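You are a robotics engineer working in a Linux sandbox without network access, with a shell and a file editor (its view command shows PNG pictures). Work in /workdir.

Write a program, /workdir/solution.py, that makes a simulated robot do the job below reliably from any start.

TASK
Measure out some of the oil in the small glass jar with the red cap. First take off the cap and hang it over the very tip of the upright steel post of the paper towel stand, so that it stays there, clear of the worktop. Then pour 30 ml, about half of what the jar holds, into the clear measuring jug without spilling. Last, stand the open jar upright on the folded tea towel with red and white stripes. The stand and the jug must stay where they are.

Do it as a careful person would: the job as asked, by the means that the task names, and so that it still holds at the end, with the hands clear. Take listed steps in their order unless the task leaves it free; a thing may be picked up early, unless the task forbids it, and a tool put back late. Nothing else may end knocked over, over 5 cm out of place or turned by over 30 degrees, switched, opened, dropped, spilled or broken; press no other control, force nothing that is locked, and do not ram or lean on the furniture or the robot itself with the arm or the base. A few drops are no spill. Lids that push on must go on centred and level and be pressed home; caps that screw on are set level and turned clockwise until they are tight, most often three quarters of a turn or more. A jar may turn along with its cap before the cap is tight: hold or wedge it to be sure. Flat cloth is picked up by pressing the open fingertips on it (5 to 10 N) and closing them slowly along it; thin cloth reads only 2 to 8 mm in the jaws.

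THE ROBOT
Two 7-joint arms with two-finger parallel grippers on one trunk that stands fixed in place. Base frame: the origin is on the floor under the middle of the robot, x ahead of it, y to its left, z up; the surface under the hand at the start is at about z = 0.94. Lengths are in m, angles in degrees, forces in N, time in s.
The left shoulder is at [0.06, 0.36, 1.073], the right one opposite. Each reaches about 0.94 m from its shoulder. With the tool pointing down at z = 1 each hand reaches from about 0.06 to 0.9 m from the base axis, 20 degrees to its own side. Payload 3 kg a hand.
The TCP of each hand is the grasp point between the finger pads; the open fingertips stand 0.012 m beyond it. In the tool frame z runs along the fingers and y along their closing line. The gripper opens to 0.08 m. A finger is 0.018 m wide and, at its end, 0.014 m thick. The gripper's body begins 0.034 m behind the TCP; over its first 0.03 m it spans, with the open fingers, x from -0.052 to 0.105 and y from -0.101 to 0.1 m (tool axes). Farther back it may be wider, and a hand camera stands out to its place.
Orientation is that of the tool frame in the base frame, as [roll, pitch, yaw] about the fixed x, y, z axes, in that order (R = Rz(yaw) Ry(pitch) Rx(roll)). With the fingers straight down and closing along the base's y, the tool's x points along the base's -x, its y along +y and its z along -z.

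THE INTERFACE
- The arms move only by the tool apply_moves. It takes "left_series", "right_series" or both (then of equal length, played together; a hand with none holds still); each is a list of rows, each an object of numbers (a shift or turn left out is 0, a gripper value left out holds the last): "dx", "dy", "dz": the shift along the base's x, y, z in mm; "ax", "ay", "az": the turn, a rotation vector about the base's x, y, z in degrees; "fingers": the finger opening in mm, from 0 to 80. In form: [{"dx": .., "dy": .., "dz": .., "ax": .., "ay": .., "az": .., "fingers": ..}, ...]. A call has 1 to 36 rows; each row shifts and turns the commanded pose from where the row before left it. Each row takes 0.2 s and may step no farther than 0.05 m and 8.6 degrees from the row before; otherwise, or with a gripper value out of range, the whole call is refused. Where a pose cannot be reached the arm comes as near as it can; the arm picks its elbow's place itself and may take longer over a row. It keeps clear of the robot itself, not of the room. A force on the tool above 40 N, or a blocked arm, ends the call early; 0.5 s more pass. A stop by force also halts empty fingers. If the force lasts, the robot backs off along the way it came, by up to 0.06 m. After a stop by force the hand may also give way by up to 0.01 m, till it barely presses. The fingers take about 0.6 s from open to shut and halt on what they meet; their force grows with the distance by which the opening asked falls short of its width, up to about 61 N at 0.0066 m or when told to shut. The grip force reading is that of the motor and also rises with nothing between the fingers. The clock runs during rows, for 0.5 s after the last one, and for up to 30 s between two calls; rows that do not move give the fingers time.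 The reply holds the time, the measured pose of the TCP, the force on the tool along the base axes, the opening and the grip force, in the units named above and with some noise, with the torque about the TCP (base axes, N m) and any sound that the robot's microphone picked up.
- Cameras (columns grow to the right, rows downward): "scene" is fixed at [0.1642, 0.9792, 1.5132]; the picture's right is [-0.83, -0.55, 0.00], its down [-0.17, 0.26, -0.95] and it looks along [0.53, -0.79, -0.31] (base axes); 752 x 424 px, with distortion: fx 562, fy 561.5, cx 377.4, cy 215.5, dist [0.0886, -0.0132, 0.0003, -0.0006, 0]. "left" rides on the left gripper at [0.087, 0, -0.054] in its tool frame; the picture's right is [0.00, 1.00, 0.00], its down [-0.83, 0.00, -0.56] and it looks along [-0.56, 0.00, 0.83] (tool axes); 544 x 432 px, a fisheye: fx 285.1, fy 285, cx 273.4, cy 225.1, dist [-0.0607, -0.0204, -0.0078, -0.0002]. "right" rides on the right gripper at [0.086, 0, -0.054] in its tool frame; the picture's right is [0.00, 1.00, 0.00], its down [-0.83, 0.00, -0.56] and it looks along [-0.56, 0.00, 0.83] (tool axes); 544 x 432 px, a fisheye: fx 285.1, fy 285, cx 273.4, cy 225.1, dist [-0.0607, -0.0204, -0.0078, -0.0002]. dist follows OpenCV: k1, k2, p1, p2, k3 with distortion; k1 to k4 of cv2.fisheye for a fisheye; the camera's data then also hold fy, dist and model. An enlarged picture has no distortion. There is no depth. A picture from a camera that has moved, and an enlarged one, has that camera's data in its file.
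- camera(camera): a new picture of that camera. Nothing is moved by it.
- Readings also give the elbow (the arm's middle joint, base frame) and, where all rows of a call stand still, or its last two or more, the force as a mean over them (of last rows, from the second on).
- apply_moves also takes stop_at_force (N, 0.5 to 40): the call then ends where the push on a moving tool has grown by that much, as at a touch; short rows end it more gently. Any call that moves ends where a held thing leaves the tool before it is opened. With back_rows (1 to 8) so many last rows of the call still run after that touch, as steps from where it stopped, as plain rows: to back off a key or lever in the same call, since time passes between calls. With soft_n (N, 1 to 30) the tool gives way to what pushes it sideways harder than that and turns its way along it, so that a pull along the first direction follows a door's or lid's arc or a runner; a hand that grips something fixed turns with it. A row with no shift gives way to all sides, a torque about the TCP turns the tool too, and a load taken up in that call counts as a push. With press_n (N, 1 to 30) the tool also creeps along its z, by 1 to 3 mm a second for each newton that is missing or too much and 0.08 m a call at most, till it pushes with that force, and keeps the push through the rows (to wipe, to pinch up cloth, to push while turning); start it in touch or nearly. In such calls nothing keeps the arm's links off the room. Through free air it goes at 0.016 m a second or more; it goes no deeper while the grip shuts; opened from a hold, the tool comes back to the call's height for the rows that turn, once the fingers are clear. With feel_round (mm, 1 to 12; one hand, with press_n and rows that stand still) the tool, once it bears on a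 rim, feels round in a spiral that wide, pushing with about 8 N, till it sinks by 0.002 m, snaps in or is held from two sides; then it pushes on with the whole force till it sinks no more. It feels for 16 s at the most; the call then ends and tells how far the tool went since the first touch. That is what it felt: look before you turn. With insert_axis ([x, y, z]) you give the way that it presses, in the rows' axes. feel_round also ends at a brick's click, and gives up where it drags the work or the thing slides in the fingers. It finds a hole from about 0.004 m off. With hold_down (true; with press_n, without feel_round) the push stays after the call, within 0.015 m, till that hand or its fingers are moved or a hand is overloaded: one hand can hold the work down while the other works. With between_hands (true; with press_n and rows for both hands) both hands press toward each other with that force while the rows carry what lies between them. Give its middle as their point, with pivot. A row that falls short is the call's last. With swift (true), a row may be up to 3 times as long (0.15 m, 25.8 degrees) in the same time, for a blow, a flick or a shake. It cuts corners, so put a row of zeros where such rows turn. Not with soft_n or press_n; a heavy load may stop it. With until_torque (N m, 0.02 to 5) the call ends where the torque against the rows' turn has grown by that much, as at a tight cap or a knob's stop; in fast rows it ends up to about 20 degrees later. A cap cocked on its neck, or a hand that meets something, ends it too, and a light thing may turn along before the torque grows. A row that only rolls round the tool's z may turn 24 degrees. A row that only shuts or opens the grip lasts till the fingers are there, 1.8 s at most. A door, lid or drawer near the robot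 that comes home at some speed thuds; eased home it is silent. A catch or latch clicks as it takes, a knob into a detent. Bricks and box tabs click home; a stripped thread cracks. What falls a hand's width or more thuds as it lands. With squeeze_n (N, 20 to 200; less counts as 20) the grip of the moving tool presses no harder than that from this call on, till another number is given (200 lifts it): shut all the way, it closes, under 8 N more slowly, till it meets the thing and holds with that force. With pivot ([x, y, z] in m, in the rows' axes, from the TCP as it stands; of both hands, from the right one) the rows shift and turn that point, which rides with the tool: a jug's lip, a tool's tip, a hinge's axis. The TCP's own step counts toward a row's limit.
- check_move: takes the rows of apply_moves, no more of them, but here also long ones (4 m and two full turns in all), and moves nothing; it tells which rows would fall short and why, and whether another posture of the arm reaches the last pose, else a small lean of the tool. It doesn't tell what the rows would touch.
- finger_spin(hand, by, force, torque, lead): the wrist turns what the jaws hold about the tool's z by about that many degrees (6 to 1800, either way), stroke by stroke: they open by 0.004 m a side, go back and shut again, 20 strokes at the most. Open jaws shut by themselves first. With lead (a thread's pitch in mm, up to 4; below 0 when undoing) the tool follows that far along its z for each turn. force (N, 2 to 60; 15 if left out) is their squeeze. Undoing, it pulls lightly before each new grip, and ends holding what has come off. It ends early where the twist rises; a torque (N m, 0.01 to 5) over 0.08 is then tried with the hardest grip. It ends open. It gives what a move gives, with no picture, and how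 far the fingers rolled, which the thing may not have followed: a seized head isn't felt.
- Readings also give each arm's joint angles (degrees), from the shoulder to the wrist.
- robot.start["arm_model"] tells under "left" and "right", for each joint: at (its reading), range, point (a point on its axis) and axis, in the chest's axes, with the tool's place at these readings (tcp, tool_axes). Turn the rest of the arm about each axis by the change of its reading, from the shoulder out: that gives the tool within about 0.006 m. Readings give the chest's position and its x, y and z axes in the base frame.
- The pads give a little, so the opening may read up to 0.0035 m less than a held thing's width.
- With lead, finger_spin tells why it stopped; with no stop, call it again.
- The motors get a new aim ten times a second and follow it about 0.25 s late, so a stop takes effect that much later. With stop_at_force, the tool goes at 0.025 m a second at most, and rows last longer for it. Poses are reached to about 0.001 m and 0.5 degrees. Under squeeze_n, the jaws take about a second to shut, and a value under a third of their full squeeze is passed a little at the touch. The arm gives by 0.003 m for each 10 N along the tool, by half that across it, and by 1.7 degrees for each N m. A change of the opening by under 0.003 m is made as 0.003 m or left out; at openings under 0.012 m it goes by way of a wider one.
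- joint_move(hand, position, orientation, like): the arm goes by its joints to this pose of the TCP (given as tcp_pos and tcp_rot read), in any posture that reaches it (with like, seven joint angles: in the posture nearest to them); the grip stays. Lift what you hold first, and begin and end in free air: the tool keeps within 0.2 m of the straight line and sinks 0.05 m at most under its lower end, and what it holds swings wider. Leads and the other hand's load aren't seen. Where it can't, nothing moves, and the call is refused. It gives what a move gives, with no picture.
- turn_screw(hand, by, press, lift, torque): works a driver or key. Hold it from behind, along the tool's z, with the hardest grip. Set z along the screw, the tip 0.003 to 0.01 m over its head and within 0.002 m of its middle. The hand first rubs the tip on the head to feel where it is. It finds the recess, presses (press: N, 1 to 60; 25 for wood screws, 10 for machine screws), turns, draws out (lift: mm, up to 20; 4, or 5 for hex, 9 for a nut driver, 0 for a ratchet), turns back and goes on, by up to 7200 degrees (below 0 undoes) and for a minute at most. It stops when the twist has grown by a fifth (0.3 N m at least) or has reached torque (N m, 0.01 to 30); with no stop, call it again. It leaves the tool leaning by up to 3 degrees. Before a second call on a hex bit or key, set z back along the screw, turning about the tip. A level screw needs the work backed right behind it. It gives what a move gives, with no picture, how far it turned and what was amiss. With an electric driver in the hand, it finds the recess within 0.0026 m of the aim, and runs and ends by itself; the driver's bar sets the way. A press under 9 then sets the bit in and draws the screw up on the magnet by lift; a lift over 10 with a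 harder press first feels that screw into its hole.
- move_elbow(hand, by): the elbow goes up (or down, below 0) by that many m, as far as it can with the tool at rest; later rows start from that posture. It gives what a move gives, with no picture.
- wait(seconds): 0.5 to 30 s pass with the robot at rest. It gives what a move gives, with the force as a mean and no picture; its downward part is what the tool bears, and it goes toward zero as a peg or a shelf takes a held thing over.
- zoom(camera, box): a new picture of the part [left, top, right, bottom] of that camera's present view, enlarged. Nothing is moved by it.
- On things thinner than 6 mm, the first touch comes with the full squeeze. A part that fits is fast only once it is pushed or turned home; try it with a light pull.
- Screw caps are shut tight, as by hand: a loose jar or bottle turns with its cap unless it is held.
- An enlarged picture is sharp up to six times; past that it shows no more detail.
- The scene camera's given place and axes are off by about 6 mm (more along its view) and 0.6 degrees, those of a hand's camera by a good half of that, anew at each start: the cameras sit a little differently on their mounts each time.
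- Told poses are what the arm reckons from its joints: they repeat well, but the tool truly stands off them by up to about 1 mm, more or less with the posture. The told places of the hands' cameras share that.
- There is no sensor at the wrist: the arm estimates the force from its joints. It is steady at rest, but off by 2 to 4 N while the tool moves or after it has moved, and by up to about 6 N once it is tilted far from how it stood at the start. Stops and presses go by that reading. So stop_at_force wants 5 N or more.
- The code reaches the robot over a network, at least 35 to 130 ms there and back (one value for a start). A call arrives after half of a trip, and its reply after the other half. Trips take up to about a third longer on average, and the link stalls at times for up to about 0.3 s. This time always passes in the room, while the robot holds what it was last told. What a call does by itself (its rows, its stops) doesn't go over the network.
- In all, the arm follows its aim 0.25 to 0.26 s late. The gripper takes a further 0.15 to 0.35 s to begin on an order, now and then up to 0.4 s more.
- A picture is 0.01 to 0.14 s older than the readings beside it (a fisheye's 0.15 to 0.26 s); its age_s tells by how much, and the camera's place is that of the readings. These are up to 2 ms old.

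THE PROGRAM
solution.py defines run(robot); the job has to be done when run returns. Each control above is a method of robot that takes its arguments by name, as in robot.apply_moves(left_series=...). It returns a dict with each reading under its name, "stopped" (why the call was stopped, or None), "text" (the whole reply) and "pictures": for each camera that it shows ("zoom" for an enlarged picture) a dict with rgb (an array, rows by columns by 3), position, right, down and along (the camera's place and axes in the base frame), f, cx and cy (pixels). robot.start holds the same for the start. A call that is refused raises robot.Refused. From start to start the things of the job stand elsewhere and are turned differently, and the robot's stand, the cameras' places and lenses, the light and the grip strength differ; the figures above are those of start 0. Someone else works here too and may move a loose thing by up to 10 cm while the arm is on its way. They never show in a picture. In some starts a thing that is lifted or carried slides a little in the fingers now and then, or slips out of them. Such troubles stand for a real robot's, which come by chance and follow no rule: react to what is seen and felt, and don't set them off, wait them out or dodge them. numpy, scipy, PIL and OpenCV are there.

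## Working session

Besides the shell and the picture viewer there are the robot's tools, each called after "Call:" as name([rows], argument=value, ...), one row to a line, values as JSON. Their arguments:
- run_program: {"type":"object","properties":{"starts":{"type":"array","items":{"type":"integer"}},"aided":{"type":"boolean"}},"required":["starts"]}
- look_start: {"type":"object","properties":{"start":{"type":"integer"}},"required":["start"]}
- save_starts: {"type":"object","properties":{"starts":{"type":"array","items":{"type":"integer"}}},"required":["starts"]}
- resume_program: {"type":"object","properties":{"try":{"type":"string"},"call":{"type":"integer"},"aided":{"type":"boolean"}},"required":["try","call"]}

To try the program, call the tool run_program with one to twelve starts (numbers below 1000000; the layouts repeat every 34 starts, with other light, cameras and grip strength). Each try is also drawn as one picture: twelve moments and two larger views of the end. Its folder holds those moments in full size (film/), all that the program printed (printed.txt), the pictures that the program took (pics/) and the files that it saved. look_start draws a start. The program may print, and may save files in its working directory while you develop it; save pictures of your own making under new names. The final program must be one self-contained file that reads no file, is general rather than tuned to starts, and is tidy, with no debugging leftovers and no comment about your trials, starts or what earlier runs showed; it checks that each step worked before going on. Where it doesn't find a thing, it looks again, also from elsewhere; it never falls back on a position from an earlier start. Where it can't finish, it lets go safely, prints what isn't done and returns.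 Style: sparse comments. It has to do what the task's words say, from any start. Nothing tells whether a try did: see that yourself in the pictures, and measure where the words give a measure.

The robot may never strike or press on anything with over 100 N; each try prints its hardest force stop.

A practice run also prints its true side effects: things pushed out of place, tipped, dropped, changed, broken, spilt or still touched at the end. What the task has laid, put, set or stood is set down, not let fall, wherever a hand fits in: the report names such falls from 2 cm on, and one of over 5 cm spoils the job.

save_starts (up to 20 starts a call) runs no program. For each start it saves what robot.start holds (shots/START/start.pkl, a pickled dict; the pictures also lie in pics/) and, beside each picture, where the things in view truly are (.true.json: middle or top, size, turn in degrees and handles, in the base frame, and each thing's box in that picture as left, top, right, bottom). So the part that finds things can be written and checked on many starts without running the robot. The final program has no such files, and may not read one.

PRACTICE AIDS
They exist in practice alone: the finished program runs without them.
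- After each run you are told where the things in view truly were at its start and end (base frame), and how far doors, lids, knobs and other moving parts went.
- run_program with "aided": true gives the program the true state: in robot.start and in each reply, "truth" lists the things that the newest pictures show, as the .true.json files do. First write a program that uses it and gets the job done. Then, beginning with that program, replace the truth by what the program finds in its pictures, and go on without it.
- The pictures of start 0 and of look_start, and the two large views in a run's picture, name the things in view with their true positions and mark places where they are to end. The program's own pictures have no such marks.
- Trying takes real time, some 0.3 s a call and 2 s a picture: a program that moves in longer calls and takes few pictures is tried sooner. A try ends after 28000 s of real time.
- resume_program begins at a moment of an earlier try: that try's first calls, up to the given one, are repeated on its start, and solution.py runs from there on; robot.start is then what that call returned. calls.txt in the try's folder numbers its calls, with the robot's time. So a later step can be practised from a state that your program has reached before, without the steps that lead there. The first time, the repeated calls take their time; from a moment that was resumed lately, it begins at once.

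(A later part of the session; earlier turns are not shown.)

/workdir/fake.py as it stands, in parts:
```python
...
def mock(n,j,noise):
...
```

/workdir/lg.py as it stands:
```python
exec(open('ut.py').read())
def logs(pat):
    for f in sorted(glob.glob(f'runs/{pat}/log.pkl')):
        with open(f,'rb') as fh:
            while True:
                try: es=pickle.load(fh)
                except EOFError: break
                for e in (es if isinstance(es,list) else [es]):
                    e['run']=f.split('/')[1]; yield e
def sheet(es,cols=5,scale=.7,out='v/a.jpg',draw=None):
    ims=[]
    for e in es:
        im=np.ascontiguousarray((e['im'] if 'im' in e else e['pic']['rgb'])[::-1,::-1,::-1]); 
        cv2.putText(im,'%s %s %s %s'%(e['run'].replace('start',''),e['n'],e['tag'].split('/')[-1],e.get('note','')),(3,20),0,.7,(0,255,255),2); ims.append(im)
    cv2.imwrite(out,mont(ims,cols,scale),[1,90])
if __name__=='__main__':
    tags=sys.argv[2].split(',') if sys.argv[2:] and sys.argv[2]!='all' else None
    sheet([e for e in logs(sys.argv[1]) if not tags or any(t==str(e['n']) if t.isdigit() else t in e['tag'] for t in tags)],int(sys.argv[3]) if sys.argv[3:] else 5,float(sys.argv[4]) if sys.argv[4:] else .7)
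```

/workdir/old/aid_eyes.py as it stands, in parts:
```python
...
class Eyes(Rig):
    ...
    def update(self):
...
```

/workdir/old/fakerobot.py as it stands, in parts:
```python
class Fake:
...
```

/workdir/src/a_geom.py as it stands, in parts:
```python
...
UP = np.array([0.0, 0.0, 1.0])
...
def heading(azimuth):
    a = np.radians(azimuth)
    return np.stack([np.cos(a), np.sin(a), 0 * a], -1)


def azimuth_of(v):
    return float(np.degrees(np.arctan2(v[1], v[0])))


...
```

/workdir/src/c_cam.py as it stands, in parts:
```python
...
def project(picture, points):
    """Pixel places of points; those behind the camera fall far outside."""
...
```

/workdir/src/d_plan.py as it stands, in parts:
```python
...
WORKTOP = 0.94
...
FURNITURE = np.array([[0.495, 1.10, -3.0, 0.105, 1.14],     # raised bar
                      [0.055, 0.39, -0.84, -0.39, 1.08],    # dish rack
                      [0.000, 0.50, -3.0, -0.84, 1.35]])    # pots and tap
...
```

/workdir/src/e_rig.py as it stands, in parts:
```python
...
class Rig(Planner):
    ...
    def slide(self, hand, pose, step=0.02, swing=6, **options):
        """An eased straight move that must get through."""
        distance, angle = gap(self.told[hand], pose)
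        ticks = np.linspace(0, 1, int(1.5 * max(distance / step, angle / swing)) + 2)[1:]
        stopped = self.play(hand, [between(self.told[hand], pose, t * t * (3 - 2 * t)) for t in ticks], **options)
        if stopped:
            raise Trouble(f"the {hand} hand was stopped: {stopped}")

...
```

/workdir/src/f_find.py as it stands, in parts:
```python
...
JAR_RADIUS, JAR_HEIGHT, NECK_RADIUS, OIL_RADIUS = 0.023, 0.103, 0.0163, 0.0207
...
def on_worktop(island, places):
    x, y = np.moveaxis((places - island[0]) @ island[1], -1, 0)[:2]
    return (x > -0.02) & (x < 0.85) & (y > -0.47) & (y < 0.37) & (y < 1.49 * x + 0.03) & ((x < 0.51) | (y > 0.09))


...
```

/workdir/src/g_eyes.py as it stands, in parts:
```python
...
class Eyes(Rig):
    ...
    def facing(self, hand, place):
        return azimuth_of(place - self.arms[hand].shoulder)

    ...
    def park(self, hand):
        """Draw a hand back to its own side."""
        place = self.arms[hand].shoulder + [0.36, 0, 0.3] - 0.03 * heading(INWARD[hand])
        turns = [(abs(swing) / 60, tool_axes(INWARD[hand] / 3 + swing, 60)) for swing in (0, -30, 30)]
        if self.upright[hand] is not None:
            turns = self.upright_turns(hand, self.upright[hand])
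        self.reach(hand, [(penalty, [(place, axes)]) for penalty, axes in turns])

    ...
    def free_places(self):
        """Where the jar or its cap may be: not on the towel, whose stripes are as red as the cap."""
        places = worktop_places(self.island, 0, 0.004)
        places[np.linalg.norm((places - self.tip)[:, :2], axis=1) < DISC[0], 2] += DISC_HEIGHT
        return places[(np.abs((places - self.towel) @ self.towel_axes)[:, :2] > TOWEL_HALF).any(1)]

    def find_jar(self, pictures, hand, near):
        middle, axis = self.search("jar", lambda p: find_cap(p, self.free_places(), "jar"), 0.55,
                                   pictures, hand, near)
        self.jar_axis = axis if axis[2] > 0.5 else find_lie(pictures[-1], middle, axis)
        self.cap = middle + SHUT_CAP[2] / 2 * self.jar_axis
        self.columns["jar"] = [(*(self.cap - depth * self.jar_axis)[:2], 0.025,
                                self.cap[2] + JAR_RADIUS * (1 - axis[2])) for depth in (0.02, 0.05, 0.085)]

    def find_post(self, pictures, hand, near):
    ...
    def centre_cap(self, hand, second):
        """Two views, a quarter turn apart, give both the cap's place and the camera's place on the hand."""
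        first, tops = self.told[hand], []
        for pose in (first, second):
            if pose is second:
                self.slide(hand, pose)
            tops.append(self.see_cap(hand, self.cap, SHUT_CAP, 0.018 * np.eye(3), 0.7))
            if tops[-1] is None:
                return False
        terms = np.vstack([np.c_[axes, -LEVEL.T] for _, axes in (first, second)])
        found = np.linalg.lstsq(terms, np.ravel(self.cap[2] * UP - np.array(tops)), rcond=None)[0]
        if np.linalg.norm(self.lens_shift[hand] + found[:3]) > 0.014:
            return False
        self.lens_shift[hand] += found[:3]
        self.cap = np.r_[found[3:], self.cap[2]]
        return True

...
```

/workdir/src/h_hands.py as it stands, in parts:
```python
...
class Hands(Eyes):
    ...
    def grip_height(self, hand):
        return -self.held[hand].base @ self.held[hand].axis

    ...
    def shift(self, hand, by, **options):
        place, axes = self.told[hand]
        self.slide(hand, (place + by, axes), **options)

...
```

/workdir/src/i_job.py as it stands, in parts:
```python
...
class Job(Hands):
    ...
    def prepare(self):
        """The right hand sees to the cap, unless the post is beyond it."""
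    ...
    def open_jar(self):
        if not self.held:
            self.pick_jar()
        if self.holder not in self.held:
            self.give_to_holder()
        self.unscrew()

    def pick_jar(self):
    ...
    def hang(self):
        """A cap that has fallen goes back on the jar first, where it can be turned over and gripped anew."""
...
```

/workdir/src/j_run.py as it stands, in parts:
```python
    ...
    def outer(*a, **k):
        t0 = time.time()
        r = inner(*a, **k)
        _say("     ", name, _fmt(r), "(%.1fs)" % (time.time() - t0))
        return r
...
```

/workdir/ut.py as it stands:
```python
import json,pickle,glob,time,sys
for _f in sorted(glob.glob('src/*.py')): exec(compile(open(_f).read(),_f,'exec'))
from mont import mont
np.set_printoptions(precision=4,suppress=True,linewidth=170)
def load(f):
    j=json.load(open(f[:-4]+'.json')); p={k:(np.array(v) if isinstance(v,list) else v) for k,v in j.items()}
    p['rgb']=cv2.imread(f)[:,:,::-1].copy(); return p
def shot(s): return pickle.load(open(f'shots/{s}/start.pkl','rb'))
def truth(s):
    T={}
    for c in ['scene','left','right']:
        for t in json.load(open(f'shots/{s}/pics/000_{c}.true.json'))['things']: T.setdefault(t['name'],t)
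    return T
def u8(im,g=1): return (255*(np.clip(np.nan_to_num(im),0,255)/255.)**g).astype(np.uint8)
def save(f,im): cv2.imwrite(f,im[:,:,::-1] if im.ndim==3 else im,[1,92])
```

View /workdir/v/a.jpg

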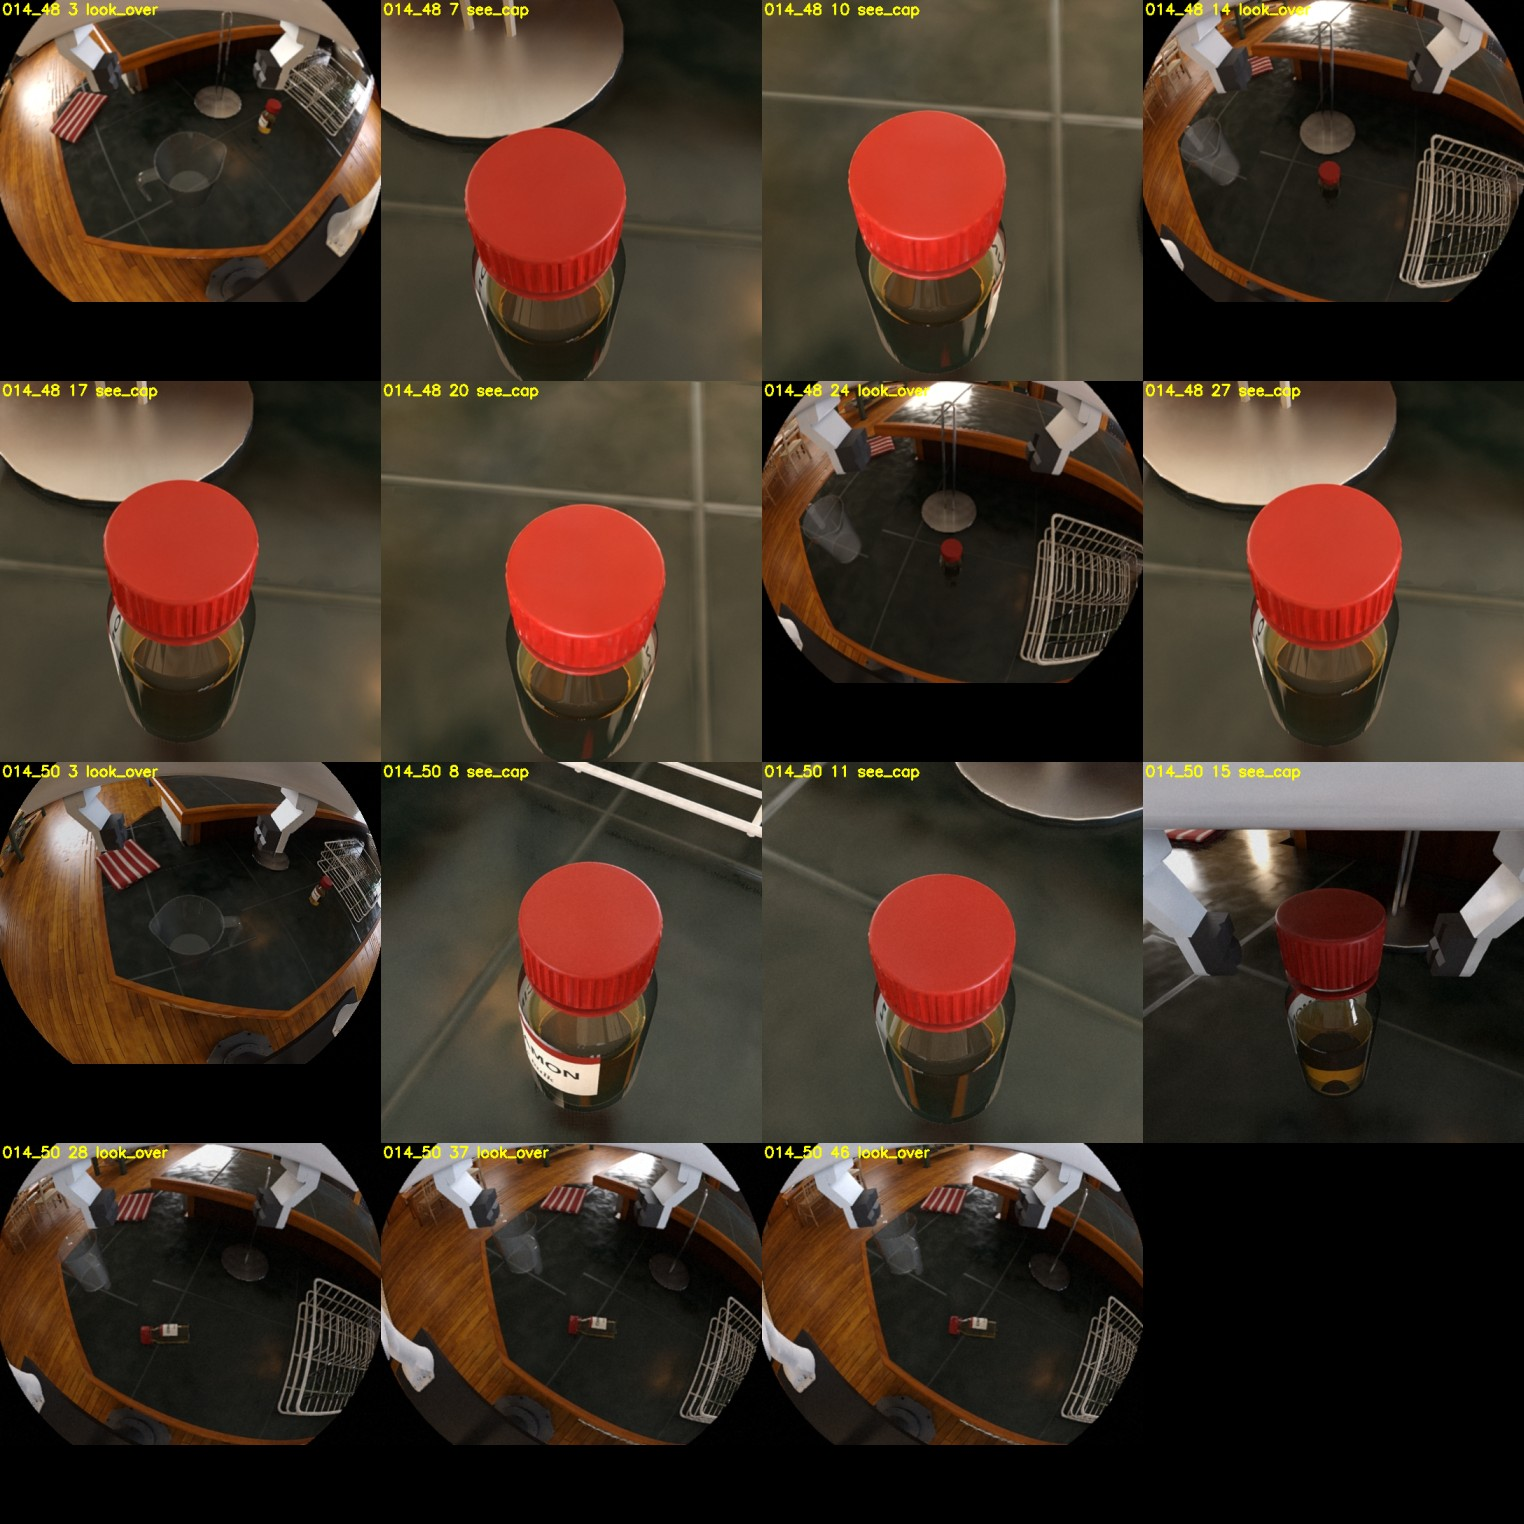

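```bash
cd /workdir && python3 - <<'P'
def sub(f,a,b,n=1):
    s=open(f).read(); assert s.count(a)>=1,(f,a); open(f,'w').write(s.replace(a,b) if n==0 else s.replace(a,b,n))
f='src/g_eyes.py'
sub(f,"0.018 * np.eye(3), 0.7))","0.024 * np.eye(3), 0.7))")
sub(f,"found[:3]) > 0.014","found[:3]) > 0.028")
sub(f,'''        self.columns["jar"] = [(*(self.cap - depth * self.jar_axis)[:2], 0.025,
                                self.cap[2] + JAR_RADIUS * (1 - axis[2])) for depth in (0.02, 0.05, 0.085)]
''','''        self.columns["jar"] = [(*(self.cap - depth * self.jar_axis)[:2], 0.025, middle[2] + 0.012)
                               for depth in (0.03, 0.055, 0.085)]
''')
P
cat > fake2.py <<'P'
exec(open('fake.py').read().split("if __name__")[0])
import io,contextlib
class RJob(FJob):
    def grip(s,hand,mm,squeeze=200):
        if mm==0 and sys._getframe(1).f_code.co_name=='take_fallen': s.robot.want=.038
        return super().grip(hand,mm,squeeze)
    def set_down(s,hand,spot,turns):
        ax=s.held[hand].axis; super().set_down(hand,spot,turns); a=s.told[hand][1]@ax
        s.state['pose']=(spot+.095*UP,UP) if a[2]>.5 else (spot+.023*UP+.042*a,a); s.trace.append('SET%.0f'%a[2])
    def take_fallen(s,hand,name,middle,axis,grips):
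        super().take_fallen(hand,name,middle,axis,grips); s.trace.append('TOOK h%.3f p%.0f'%(s.grip_height(hand),np.degrees(np.arcsin(-s.told[hand][1][2,2]))))
    def take_cap(s,pitch):
        if s.state.get('gone'):
            s.state['gone']=False; return False
        return super().take_cap(pitch)
    def touch_down(s,hand,pose):
        s.slide(hand,pose)
        if s.held[hand].name=='cap':
            if s.state.pop('inverted',False): return
            s.shift(hand,-.011*UP)
kind=sys.argv[1]
for n in map(int,sys.argv[3:]):
  for k in range(int(sys.argv[2])):
    r=Fake(n); j=RJob(r); j.trace=[]; mock(n,j,0); j.prepare(); g=globals(); rnd=np.random.default_rng(n*100+k)
    pl=j.free_places(); centre=j.home if kind=='jar' else j.tip-.08*heading(j.facing(j.capper,j.tip))
    pl=pl[np.linalg.norm((pl-centre)[:,:2],axis=1)<(.18 if kind=='jar' else .3)]
    while True:
        p=pl[rnd.integers(len(pl))]; way=heading(rnd.uniform(0,360)); pts=p-np.outer([0,.04,.08] if kind=='jar' else [0],way)
        if np.linalg.norm((pts-j.jug)[:,:2],axis=1).min()>.07 and np.linalg.norm((pts-j.tip)[:,:2],axis=1).min()>(.09 if kind=='jar' else .035) and on_worktop(j.island,pts).all() and p[2]<.95: break
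    standing=kind=='cap' and rnd.random()<.7
    j.state={'pose':(p+.009*UP,UP) if standing else (p+.023*UP,way)}; g['find_cap']=lambda *a,**k:(j.state['pose'],1); g['find_lie']=lambda p,m,a:a
    j.last_seen=p; j.trace=[]; t0=time.time()
    try:
        if kind=='jar': del j.columns['jar']; j.park(j.capper); j.pick_jar()
        else:
            j.last_seen=None; pose=j.state['pose']; j.open_jar(); j.last_seen=p; j.trace=[]; j.state.update(gone=True,inverted=k%2==1); j.hang()
        res='ok'
    except Trouble as e: res='FAIL '+str(e)
    print(n,k,j.capper,res,p.round(2)[:2],'up' if standing else '%.0f'%azimuth_of(way),'jug%.2f post%.2f'%(np.linalg.norm((p-j.jug)[:2]),np.linalg.norm((p-j.tip)[:2])),'cpu %.0f'%(time.time()-t0),' '.join(j.trace),flush=True)
P
export OMP_NUM_THREADS=1
(timeout 550 python3 fake2.py jar 3 $(seq 0 16) > /tmp/j1.txt 2>&1 &) ; timeout 550 python3 fake2.py jar 3 $(seq 17 33) > /tmp/j2.txt 2>&1; sleep 20; cat /tmp/j1.txt /tmp/j2.txt > /tmp/j.txt; wc -l /tmp/j.txt; grep -c " ok " /tmp/j.txt; grep -v " ok " /tmp/j.txt | cut -c1-250; grep SET0 /tmp/j.txt | cut -c1-250 | head -20; python3 -c "
import pickle;print(pickle.load(open('isl.pkl','rb'))[14])"
```

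```text
102 /tmp/j.txt
90
3 0 right FAIL the right hand cannot reach its work [ 0.44 -0.34] -158 jug0.56 post0.45 cpu 1 park:0.3/156 park:0.3/157 look_ov:0.2/162 take_fa:- take_fa:-
5 2 right FAIL the right hand cannot reach its work [ 0.43 -0.33] 136 jug0.58 post0.41 cpu 2 park:0.3/156 park:0.2/156 look_ov:0.2/160 take_fa:- take_fa:-
6 2 left FAIL the left hand cannot reach its work [0.7  0.15] -64 jug0.59 post0.36 cpu 1 park:0.3/156 park:0.4/156 look_ov:0.3/191 take_fa:- take_fa:-
14 0 right FAIL the right hand cannot reach its work [ 0.51 -0.34] -1 jug0.42 post0.27 cpu 1 park:0.3/157 park:0.2/156 look_ov:0.1/176 take_fa:- take_fa:-
14 2 right FAIL the right hand cannot reach its work [ 0.68 -0.31] 155 jug0.42 post0.15 cpu 1 park:0.3/157 park:0.2/156 look_ov:0.2/155 take_fa:- take_fa:-
16 0 right FAIL the right hand cannot reach its work [ 0.71 -0.3 ] -0 jug0.48 post0.13 cpu 2 park:0.3/156 park:0.3/157 look_ov:0.3/183 take_fa:- take_fa:-
16 2 right FAIL the right hand cannot reach its work [ 0.74 -0.3 ] 52 jug0.49 post0.11 cpu 2 park:0.3/156 park:0.3/157 look_ov:0.3/163 take_fa:- take_fa:-
18 2 right FAIL the right hand cannot reach its work [ 0.49 -0.22] 169 jug0.58 post0.38 cpu 1 park:0.3/156 park:0.3/157 look_ov:0.1/175 take_fa:- take_fa:-
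20 0 right FAIL the jar could not be picked up [ 0.38 -0.28] -124 jug0.53 post0.41 cpu 7 park:0.3/156 park:0.2/156 look_ov:0.2/148 take_fa:7.4/10 TOOK h0.020 p90 lower_o:5.6/26 SET-0 look_ov:0.2/178 take_fa:6.7/17 TOOK h0.020 p90 lower_o:5.5/26 SET-0
26 1 right FAIL the right hand cannot reach its work [ 0.55 -0.28] 166 jug0.46 post0.29 cpu 2 park:0.3/156 park:0.3/157 look_ov:0.1/182 take_fa:- take_fa:-
28 0 right FAIL the right hand cannot reach its work [ 0.49 -0.33] -43 jug0.55 post0.22 cpu 2 park:0.3/156 park:0.2/156 look_ov:0.2/172 take_fa:- take_fa:-
29 2 right FAIL the right hand cannot reach its work [ 0.5  -0.28] 150 jug0.59 post0.37 cpu 2 park:0.3/156 park:0.3/157 look_ov:0.1/175 take_fa:- take_fa:-
0 0 right ok [0.65 0.18] 97 jug0.15 post0.34 cpu 5 park:0.3/156 park:0.2/157 look_ov:1.0/181 take_fa:6.0/16 TOOK h0.050 p90 lower_o:5.8/41 SET0 look_ov:0.6/157 take_fa:1.6/17 TOOK h0.099 p70 lower_o:1.3/56 SET1 look_ov:0.5/157 grip_fr:1.4/17
0 2 right ok [0.62 0.17] 107 jug0.13 post0.34 cpu 5 park:0.3/156 park:0.2/157 look_ov:1.0/191 take_fa:5.9/16 TOOK h0.050 p90 lower_o:5.6/33 SET0 look_ov:0.6/157 take_fa:1.6/17 TOOK h0.099 p70 lower_o:1.2/36 SET1 look_ov:0.5/157 grip_fr:1.4/17
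6 0 left ok [0.54 0.16] 2 jug0.49 post0.35 cpu 5 park:0.3/156 park:0.4/156 look_ov:0.1/186 take_fa:5.2/17 TOOK h0.050 p90 lower_o:5.4/52 SET0 look_ov:0.2/184 take_fa:1.6/17 TOOK h0.099 p70 lower_o:1.1/60 SET1 look_ov:0.3/184 grip_fr:1.3/17
7 1 right ok [ 0.55 -0.25] -17 jug0.41 post0.29 cpu 5 park:0.4/156 park:0.4/157 look_ov:0.1/183 take_fa:6.9/10 TOOK h0.050 p70 lower_o:6.0/25 SET0 look_ov:0.5/181 take_fa:1.6/17 TOOK h0.099 p70 lower_o:0.6/60 SET1 look_ov:0.3/182 grip_fr:1.3/17
9 2 right ok [0.77 0.01] -32 jug0.24 post0.23 cpu 5 park:0.3/156 park:0.3/157 look_ov:1.0/192 take_fa:5.4/16 TOOK h0.050 p90 lower_o:5.5/51 SET0 look_ov:0.2/192 take_fa:1.5/17 TOOK h0.099 p60 lower_o:1.1/29 SET1 look_ov:0.4/192 grip_fr:1.4/18
12 0 right ok [0.62 0.05] 32 jug0.09 post0.28 cpu 6 park:0.3/156 park:0.3/157 look_ov:0.4/187 take_fa:6.7/13 TOOK h0.050 p70 lower_o:6.8/25 SET0 look_ov:0.3/192 take_fa:5.0/16 TOOK h0.050 p90 lower_o:5.3/47 SET-0 look_ov:0.2/192 take_fa:1.5/17 TOOK h
12 2 right ok [0.57 0.05] 124 jug0.12 post0.30 cpu 6 park:0.3/156 park:0.3/157 look_ov:0.3/192 take_fa:6.7/13 TOOK h0.050 p70 lower_o:6.5/25 SET0 look_ov:0.3/192 take_fa:5.1/16 TOOK h0.050 p90 lower_o:5.3/46 SET0 look_ov:0.2/192 take_fa:1.5/17 TOOK h
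15 1 right ok [0.49 0.16] -6 jug0.12 post0.20 cpu 5 park:0.3/156 park:0.2/157 look_ov:0.4/145 take_fa:5.7/16 TOOK h0.050 p90 lower_o:5.7/52 SET0 look_ov:0.5/185 take_fa:1.4/17 TOOK h0.099 p60 lower_o:1.0/29 SET1 look_ov:0.4/188 grip_fr:1.3/17
16 1 right ok [ 0.56 -0.34] -96 jug0.50 post0.29 cpu 6 park:0.3/156 park:0.3/157 look_ov:0.1/183 take_fa:5.7/17 TOOK h0.050 p90 lower_o:5.9/51 SET0 look_ov:0.3/188 take_fa:3.2/14 TOOK h0.099 p90 lower_o:5.9/51 SET0 look_ov:0.4/188 take_fa:1.3/17 TOOK
17 0 right ok [ 0.39 -0.27] -97 jug0.52 post0.39 cpu 4 park:0.3/156 park:0.2/156 look_ov:0.2/152 take_fa:3.8/12 TOOK h0.099 p90 lower_o:5.8/52 SET0 look_ov:0.4/151 take_fa:1.2/17 TOOK h0.099 p60 lower_o:1.3/29 SET1 look_ov:0.6/151 grip_fr:1.4/17
17 1 right ok [0.45 0.04] 110 jug0.21 post0.44 cpu 5 park:0.3/156 park:0.2/156 look_ov:0.2/170 take_fa:2.9/17 TOOK h0.099 p90 lower_o:5.4/52 SET0 look_ov:0.5/153 take_fa:2.2/17 TOOK h0.099 p90 lower_o:0.5/38 SET1 look_ov:0.3/157 grip_fr:1.4/17
32 1 right ok [ 0.69 -0.11] 106 jug0.10 post0.22 cpu 5 park:0.4/156 park:0.4/157 look_ov:0.3/190 take_fa:8.6/13 TOOK h0.020 p70 lower_o:6.1/25 SET0 look_ov:0.4/191 take_fa:3.0/10 TOOK h0.099 p90 lower_o:0.7/38 SET1 look_ov:0.3/191 grip_fr:1.4/17
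[ 3.06027111e-01 -8.57080118e-03 -6.64500419e-05]
```

```bash
cd /workdir && python3 - <<'P'
exec(open('tv.py').read())
es=[e for e in logs('014_start48') if e['n'] in (14,)]+[e for e in logs('014_start50') if e['n'] in (28,3)]+[e for e in logs('012_start66') if e['n'] in (29,)]
for e in es:
    p=e['pic']; im=cv2.resize(p['rgb'],None,fx=2,fy=2,interpolation=cv2.INTER_CUBIC); I=e['island']; x0,x1,y0,y1,top=FURNITURE[1]
    for z,c in ((WORKTOP,(0,255,0)),(top,(255,0,255))):
        C=np.array([[x0,y0,z],[x0,y1,z],[x1,y1,z],[x1,y0,z],[x0,y0,z]])
        pts=np.vstack([np.linspace(a,b,40) for a,b in zip(C,C[1:])])@I[1].T+I[0]
        for u,v in project(p,pts): cv2.circle(im,(int(2*u),int(2*v)),1,c,-1)
    e['im']=im
sheet(es,2,.75)
P
```

```text
(no output)
```

View /workdir/v/a.jpg

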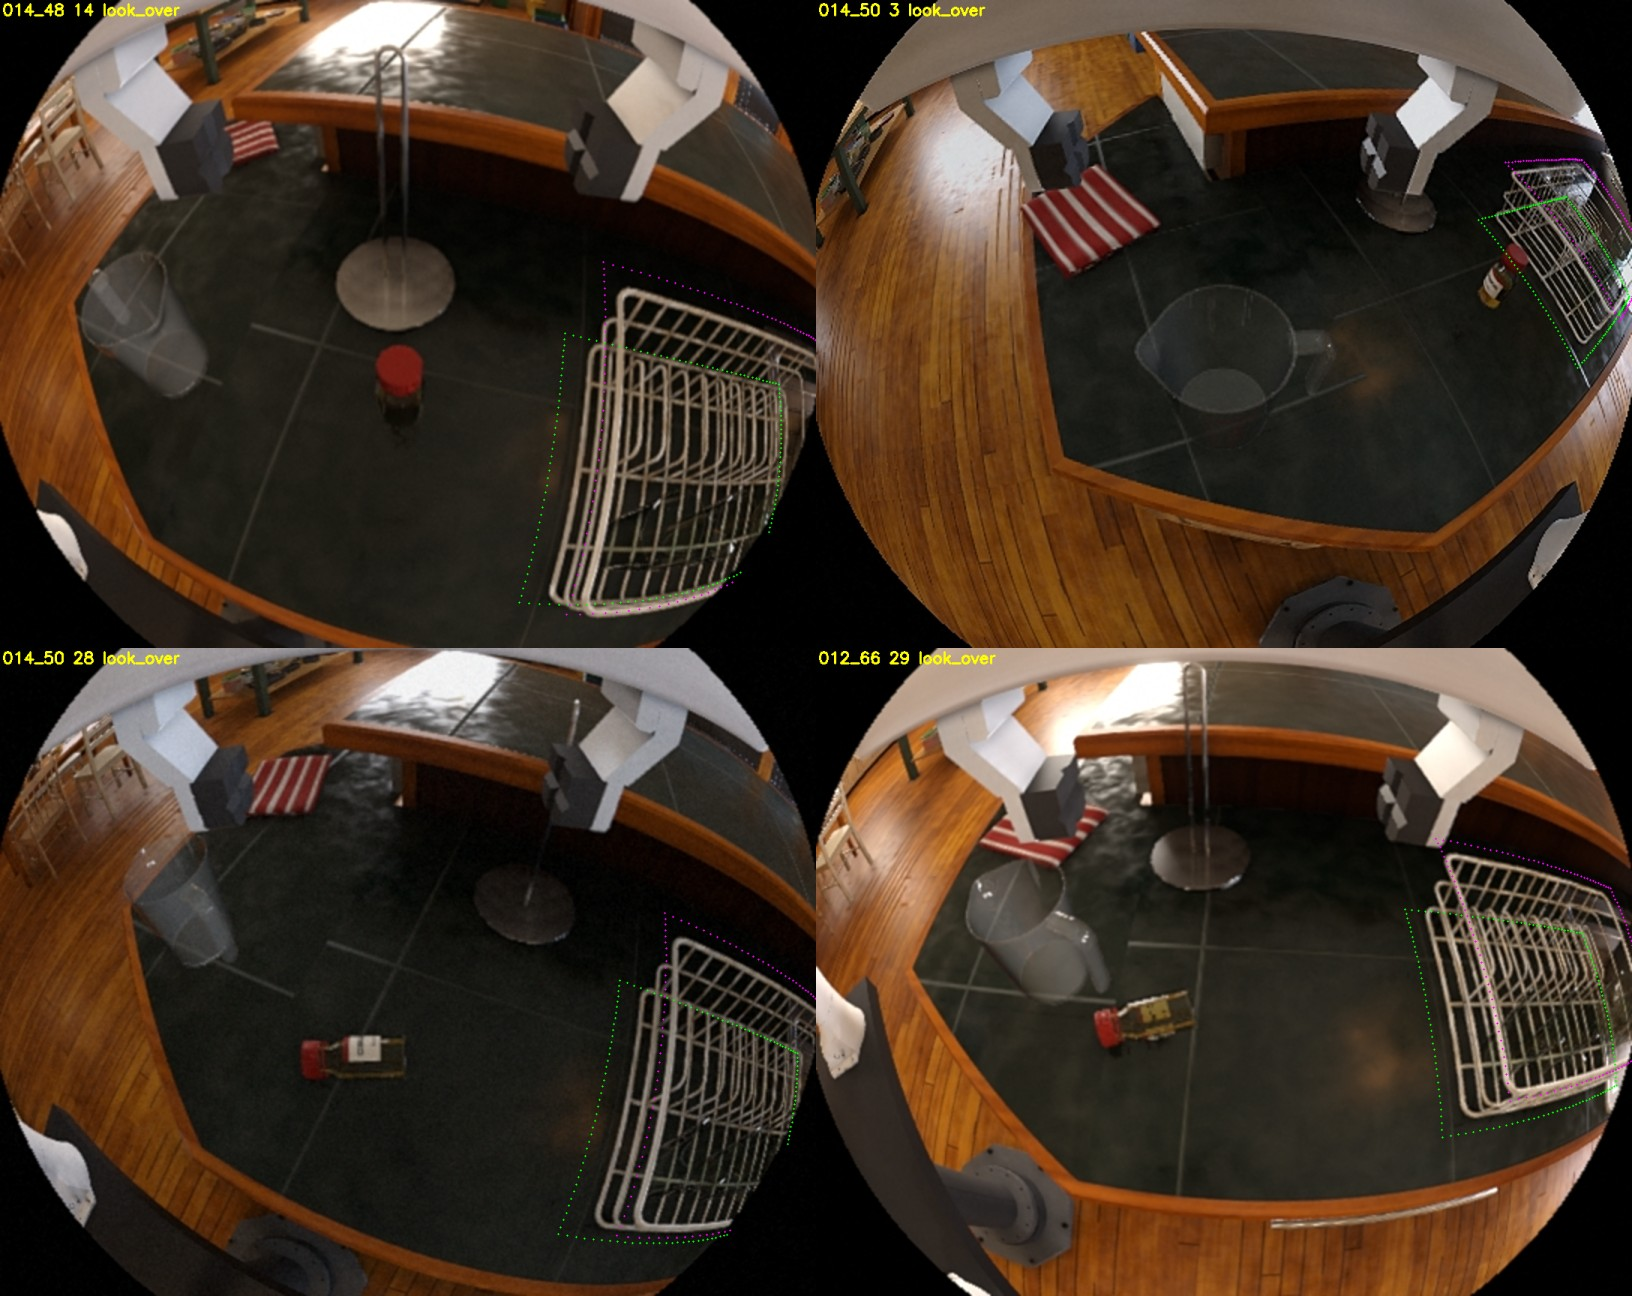

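```bash
cd /workdir; ls; ls src; wc -l src/*; cat mk.sh; cat src/j_run.py
```

```text
__pycache__
fake.py
fake2.py
ff.sh
isl.pkl
lay.py
lg.py
mk.sh
mm.py
mont.py
old
pics
runs
shots
solution.py
src
start0
t2.py
t4.py
t5.py
t6.py
tv.py
ut.py
v
a_geom.py
b_arm.py
c_cam.py
d_plan.py
e_rig.py
f_find.py
g_eyes.py
h_hands.py
i_job.py
j_run.py
   67 src/a_geom.py
   97 src/b_arm.py
   49 src/c_cam.py
  146 src/d_plan.py
  135 src/e_rig.py
  310 src/f_find.py
  144 src/g_eyes.py
  127 src/h_hands.py
  486 src/i_job.py
  133 src/j_run.py
 1694 total
cd /workdir; python3 - <<'P'
import glob
open('solution.py','w').write("\n\n".join(open(f).read().strip("\n")+"\n" for f in sorted(glob.glob('src/*.py'))))
P
python3 -m py_compile solution.py; wc -l solution.py
import pickle, sys, time, traceback
_LOG = []
_TXT = []
DROP = None


def _say(*a):
    _TXT.append(" ".join(str(x) for x in a))
    with open("dev.txt", "a") as f:
        f.write(_TXT[-1] + "\n")


def _fmt(x):
    if isinstance(x, (tuple, list)):
        return "(" + " ".join(_fmt(y) for y in x) + ")"
    x = np.asarray(x)
    return "yaw%.0f" % azimuth_of(x[:, 0]) if x.shape == (3, 3) and abs(x[2, 2] - 1) < 1e-6 else str(np.round(x, 4).tolist())


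def _wrap(name):
    inner = globals()[name]

    def outer(*a, **k):
        t0 = time.time()
        r = inner(*a, **k)
        _say("     ", name, _fmt(r), "(%.1fs)" % (time.time() - t0))
        return r
    globals()[name] = outer


class DevJob(Job):
    def __init__(self, robot):
        self.T, self.n, self.dropped = {}, 0, False
        super().__init__(robot)
        self.note(robot.start)

    def note(self, r):
        for t in r.get("truth") or []:
            self.T[t["name"]] = t

    def stack(self):
        f, names = sys._getframe(2), []
        while f and f.f_code.co_name != "run":
            if f.f_code.co_name not in ("call", "play", "travel", "look"):
                names.append(f.f_code.co_name)
            f = f.f_back
        return "/".join(names[::-1])

    def draw_back(self):
        _say("DRAW BACK", sys._getframe(1).f_locals.get("reason"))
        if sys._getframe(1).f_locals.get("reason"):
            print("trouble at call", self.n, sys._getframe(1).f_locals.get("reason"))
        super().draw_back()

    def drop(self, hand):
        self.dropped = True
        self.robot.apply_moves(**{hand + "_series": [{"fingers": 60}, {}, {}, {}, {}, {}]})
        self.robot.apply_moves(**{hand + "_series": [{"fingers": 0}, {}, {}, {}]}, squeeze_n=200)
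        self.n += 2
        _say("DEV DROP")
        print("dev drop", DROP)
        self.call("wait", seconds=2)

    def give_to_holder(self):
        if DROP == "jar" and not self.dropped:
            p, R = self.told[self.capper]
            a = self.robot.start["left_tcp_pos"][0] * 1e4 * 37
            self.slide(self.capper, (p - 0.04 * UP, turn(heading(self.facing(self.capper, p) + 90 + a % 120 - 60), 38 if a % 2 < 1 else -38) @ R))
            self.drop(self.capper)
        super().give_to_holder()

    def see_post(self, hand, poses):
        if DROP == "cap" and not self.dropped:
            self.drop(hand)
        return super().see_post(hand, poses)

    def call(self, name, **k):
        try:
            r = super().call(name, **k)
        except Trouble as e:
            self.n += 1
            _say(self.n, self.stack(), name, "RAISED", e, self.reading["time_s"], self.reading["left_tcp_pos"], self.reading["right_tcp_pos"])
            raise
        self.note(r)
        self.n += 1
        if name not in ("wait", "camera", "zoom"):
            h = k.get("hand") or ("left" if "left_series" in k else "right")
            l, x = self.reading, ""
            if name == "joint_move":
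                x = "dq %.0f" % np.abs(np.array(k["like"]) - l[h + "_joint angles"]).max()
            if name == "finger_spin":
                x = r["text"][-110:].replace("\n", "|")
            for line in r["text"].split("\n"):
                if "sound" in line.lower() or "heard" in line.lower():
                    x += " " + line
            _say(self.n, self.stack(), name[:5], l["time_s"], h, l[h + "_tcp_pos"], "F", l[h + "_contact_force"], "w",
                 l["left_grip_width"], l["right_grip_width"], r["stopped"] or "", x)
        return r

    def look(self, hand, at=None, size=0.0):
        p = super().look(hand, at, size)
        _LOG.append(dict(tag=self.stack(), hand=hand, n=self.n, pic=p, T=dict(self.T), guess=at, held={h: tuple(v) for h, v in self.held.items()},
                         pose={h: self.pose(h) for h in OTHER}, island=self.island,
                         know={k: v for k, v in vars(self).items() if k in ("cap", "tip", "jug", "towel", "towel_axes", "loop", "jar_axis")}))
        with open("log.pkl", "ab") as f:
            pickle.dump(_LOG[-1], f)
        T = self.T
        _say(self.n, "  PIC", self.stack(), hand, {h: (self.base(h)).round(4).tolist() for h in self.held},
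             *(["TRUE foot", (np.array(T["spice jar"]["centre"]) - .0515 * UP).round(4).tolist(), T["spice jar"]["tilt"], T["spice jar"]["yaw"],
                "cap", (np.array(T["lid"]["centre"]) + .009 * UP).round(4).tolist(), T["lid"]["tilt"]] if "lid" in T and "spice jar" in T else []))
        return p

    def tip_jar(self, tilt):
        _say("TILT %.2f" % tilt)
        print("tilt %.2f" % tilt)
        super().tip_jar(tilt)

    def measure_oil(self, expected):
        level = super().measure_oil(expected)
        _say("LEVEL %.2f" % (level * 1000))
        print("level %.2f" % (level * 1000))
        return level


def run(robot):
    for name in "find_island find_cap find_lie find_stand find_jug find_handle find_towel fit_cap fit_ring fit_label fit_level fit_post".split():
        _wrap(name)
    job = DevJob(robot)
    try:
        job.run()
        print("end", job.n, "time", job.reading["time_s"])
    except Exception:
        print(traceback.format_exc()[-1200:])
```

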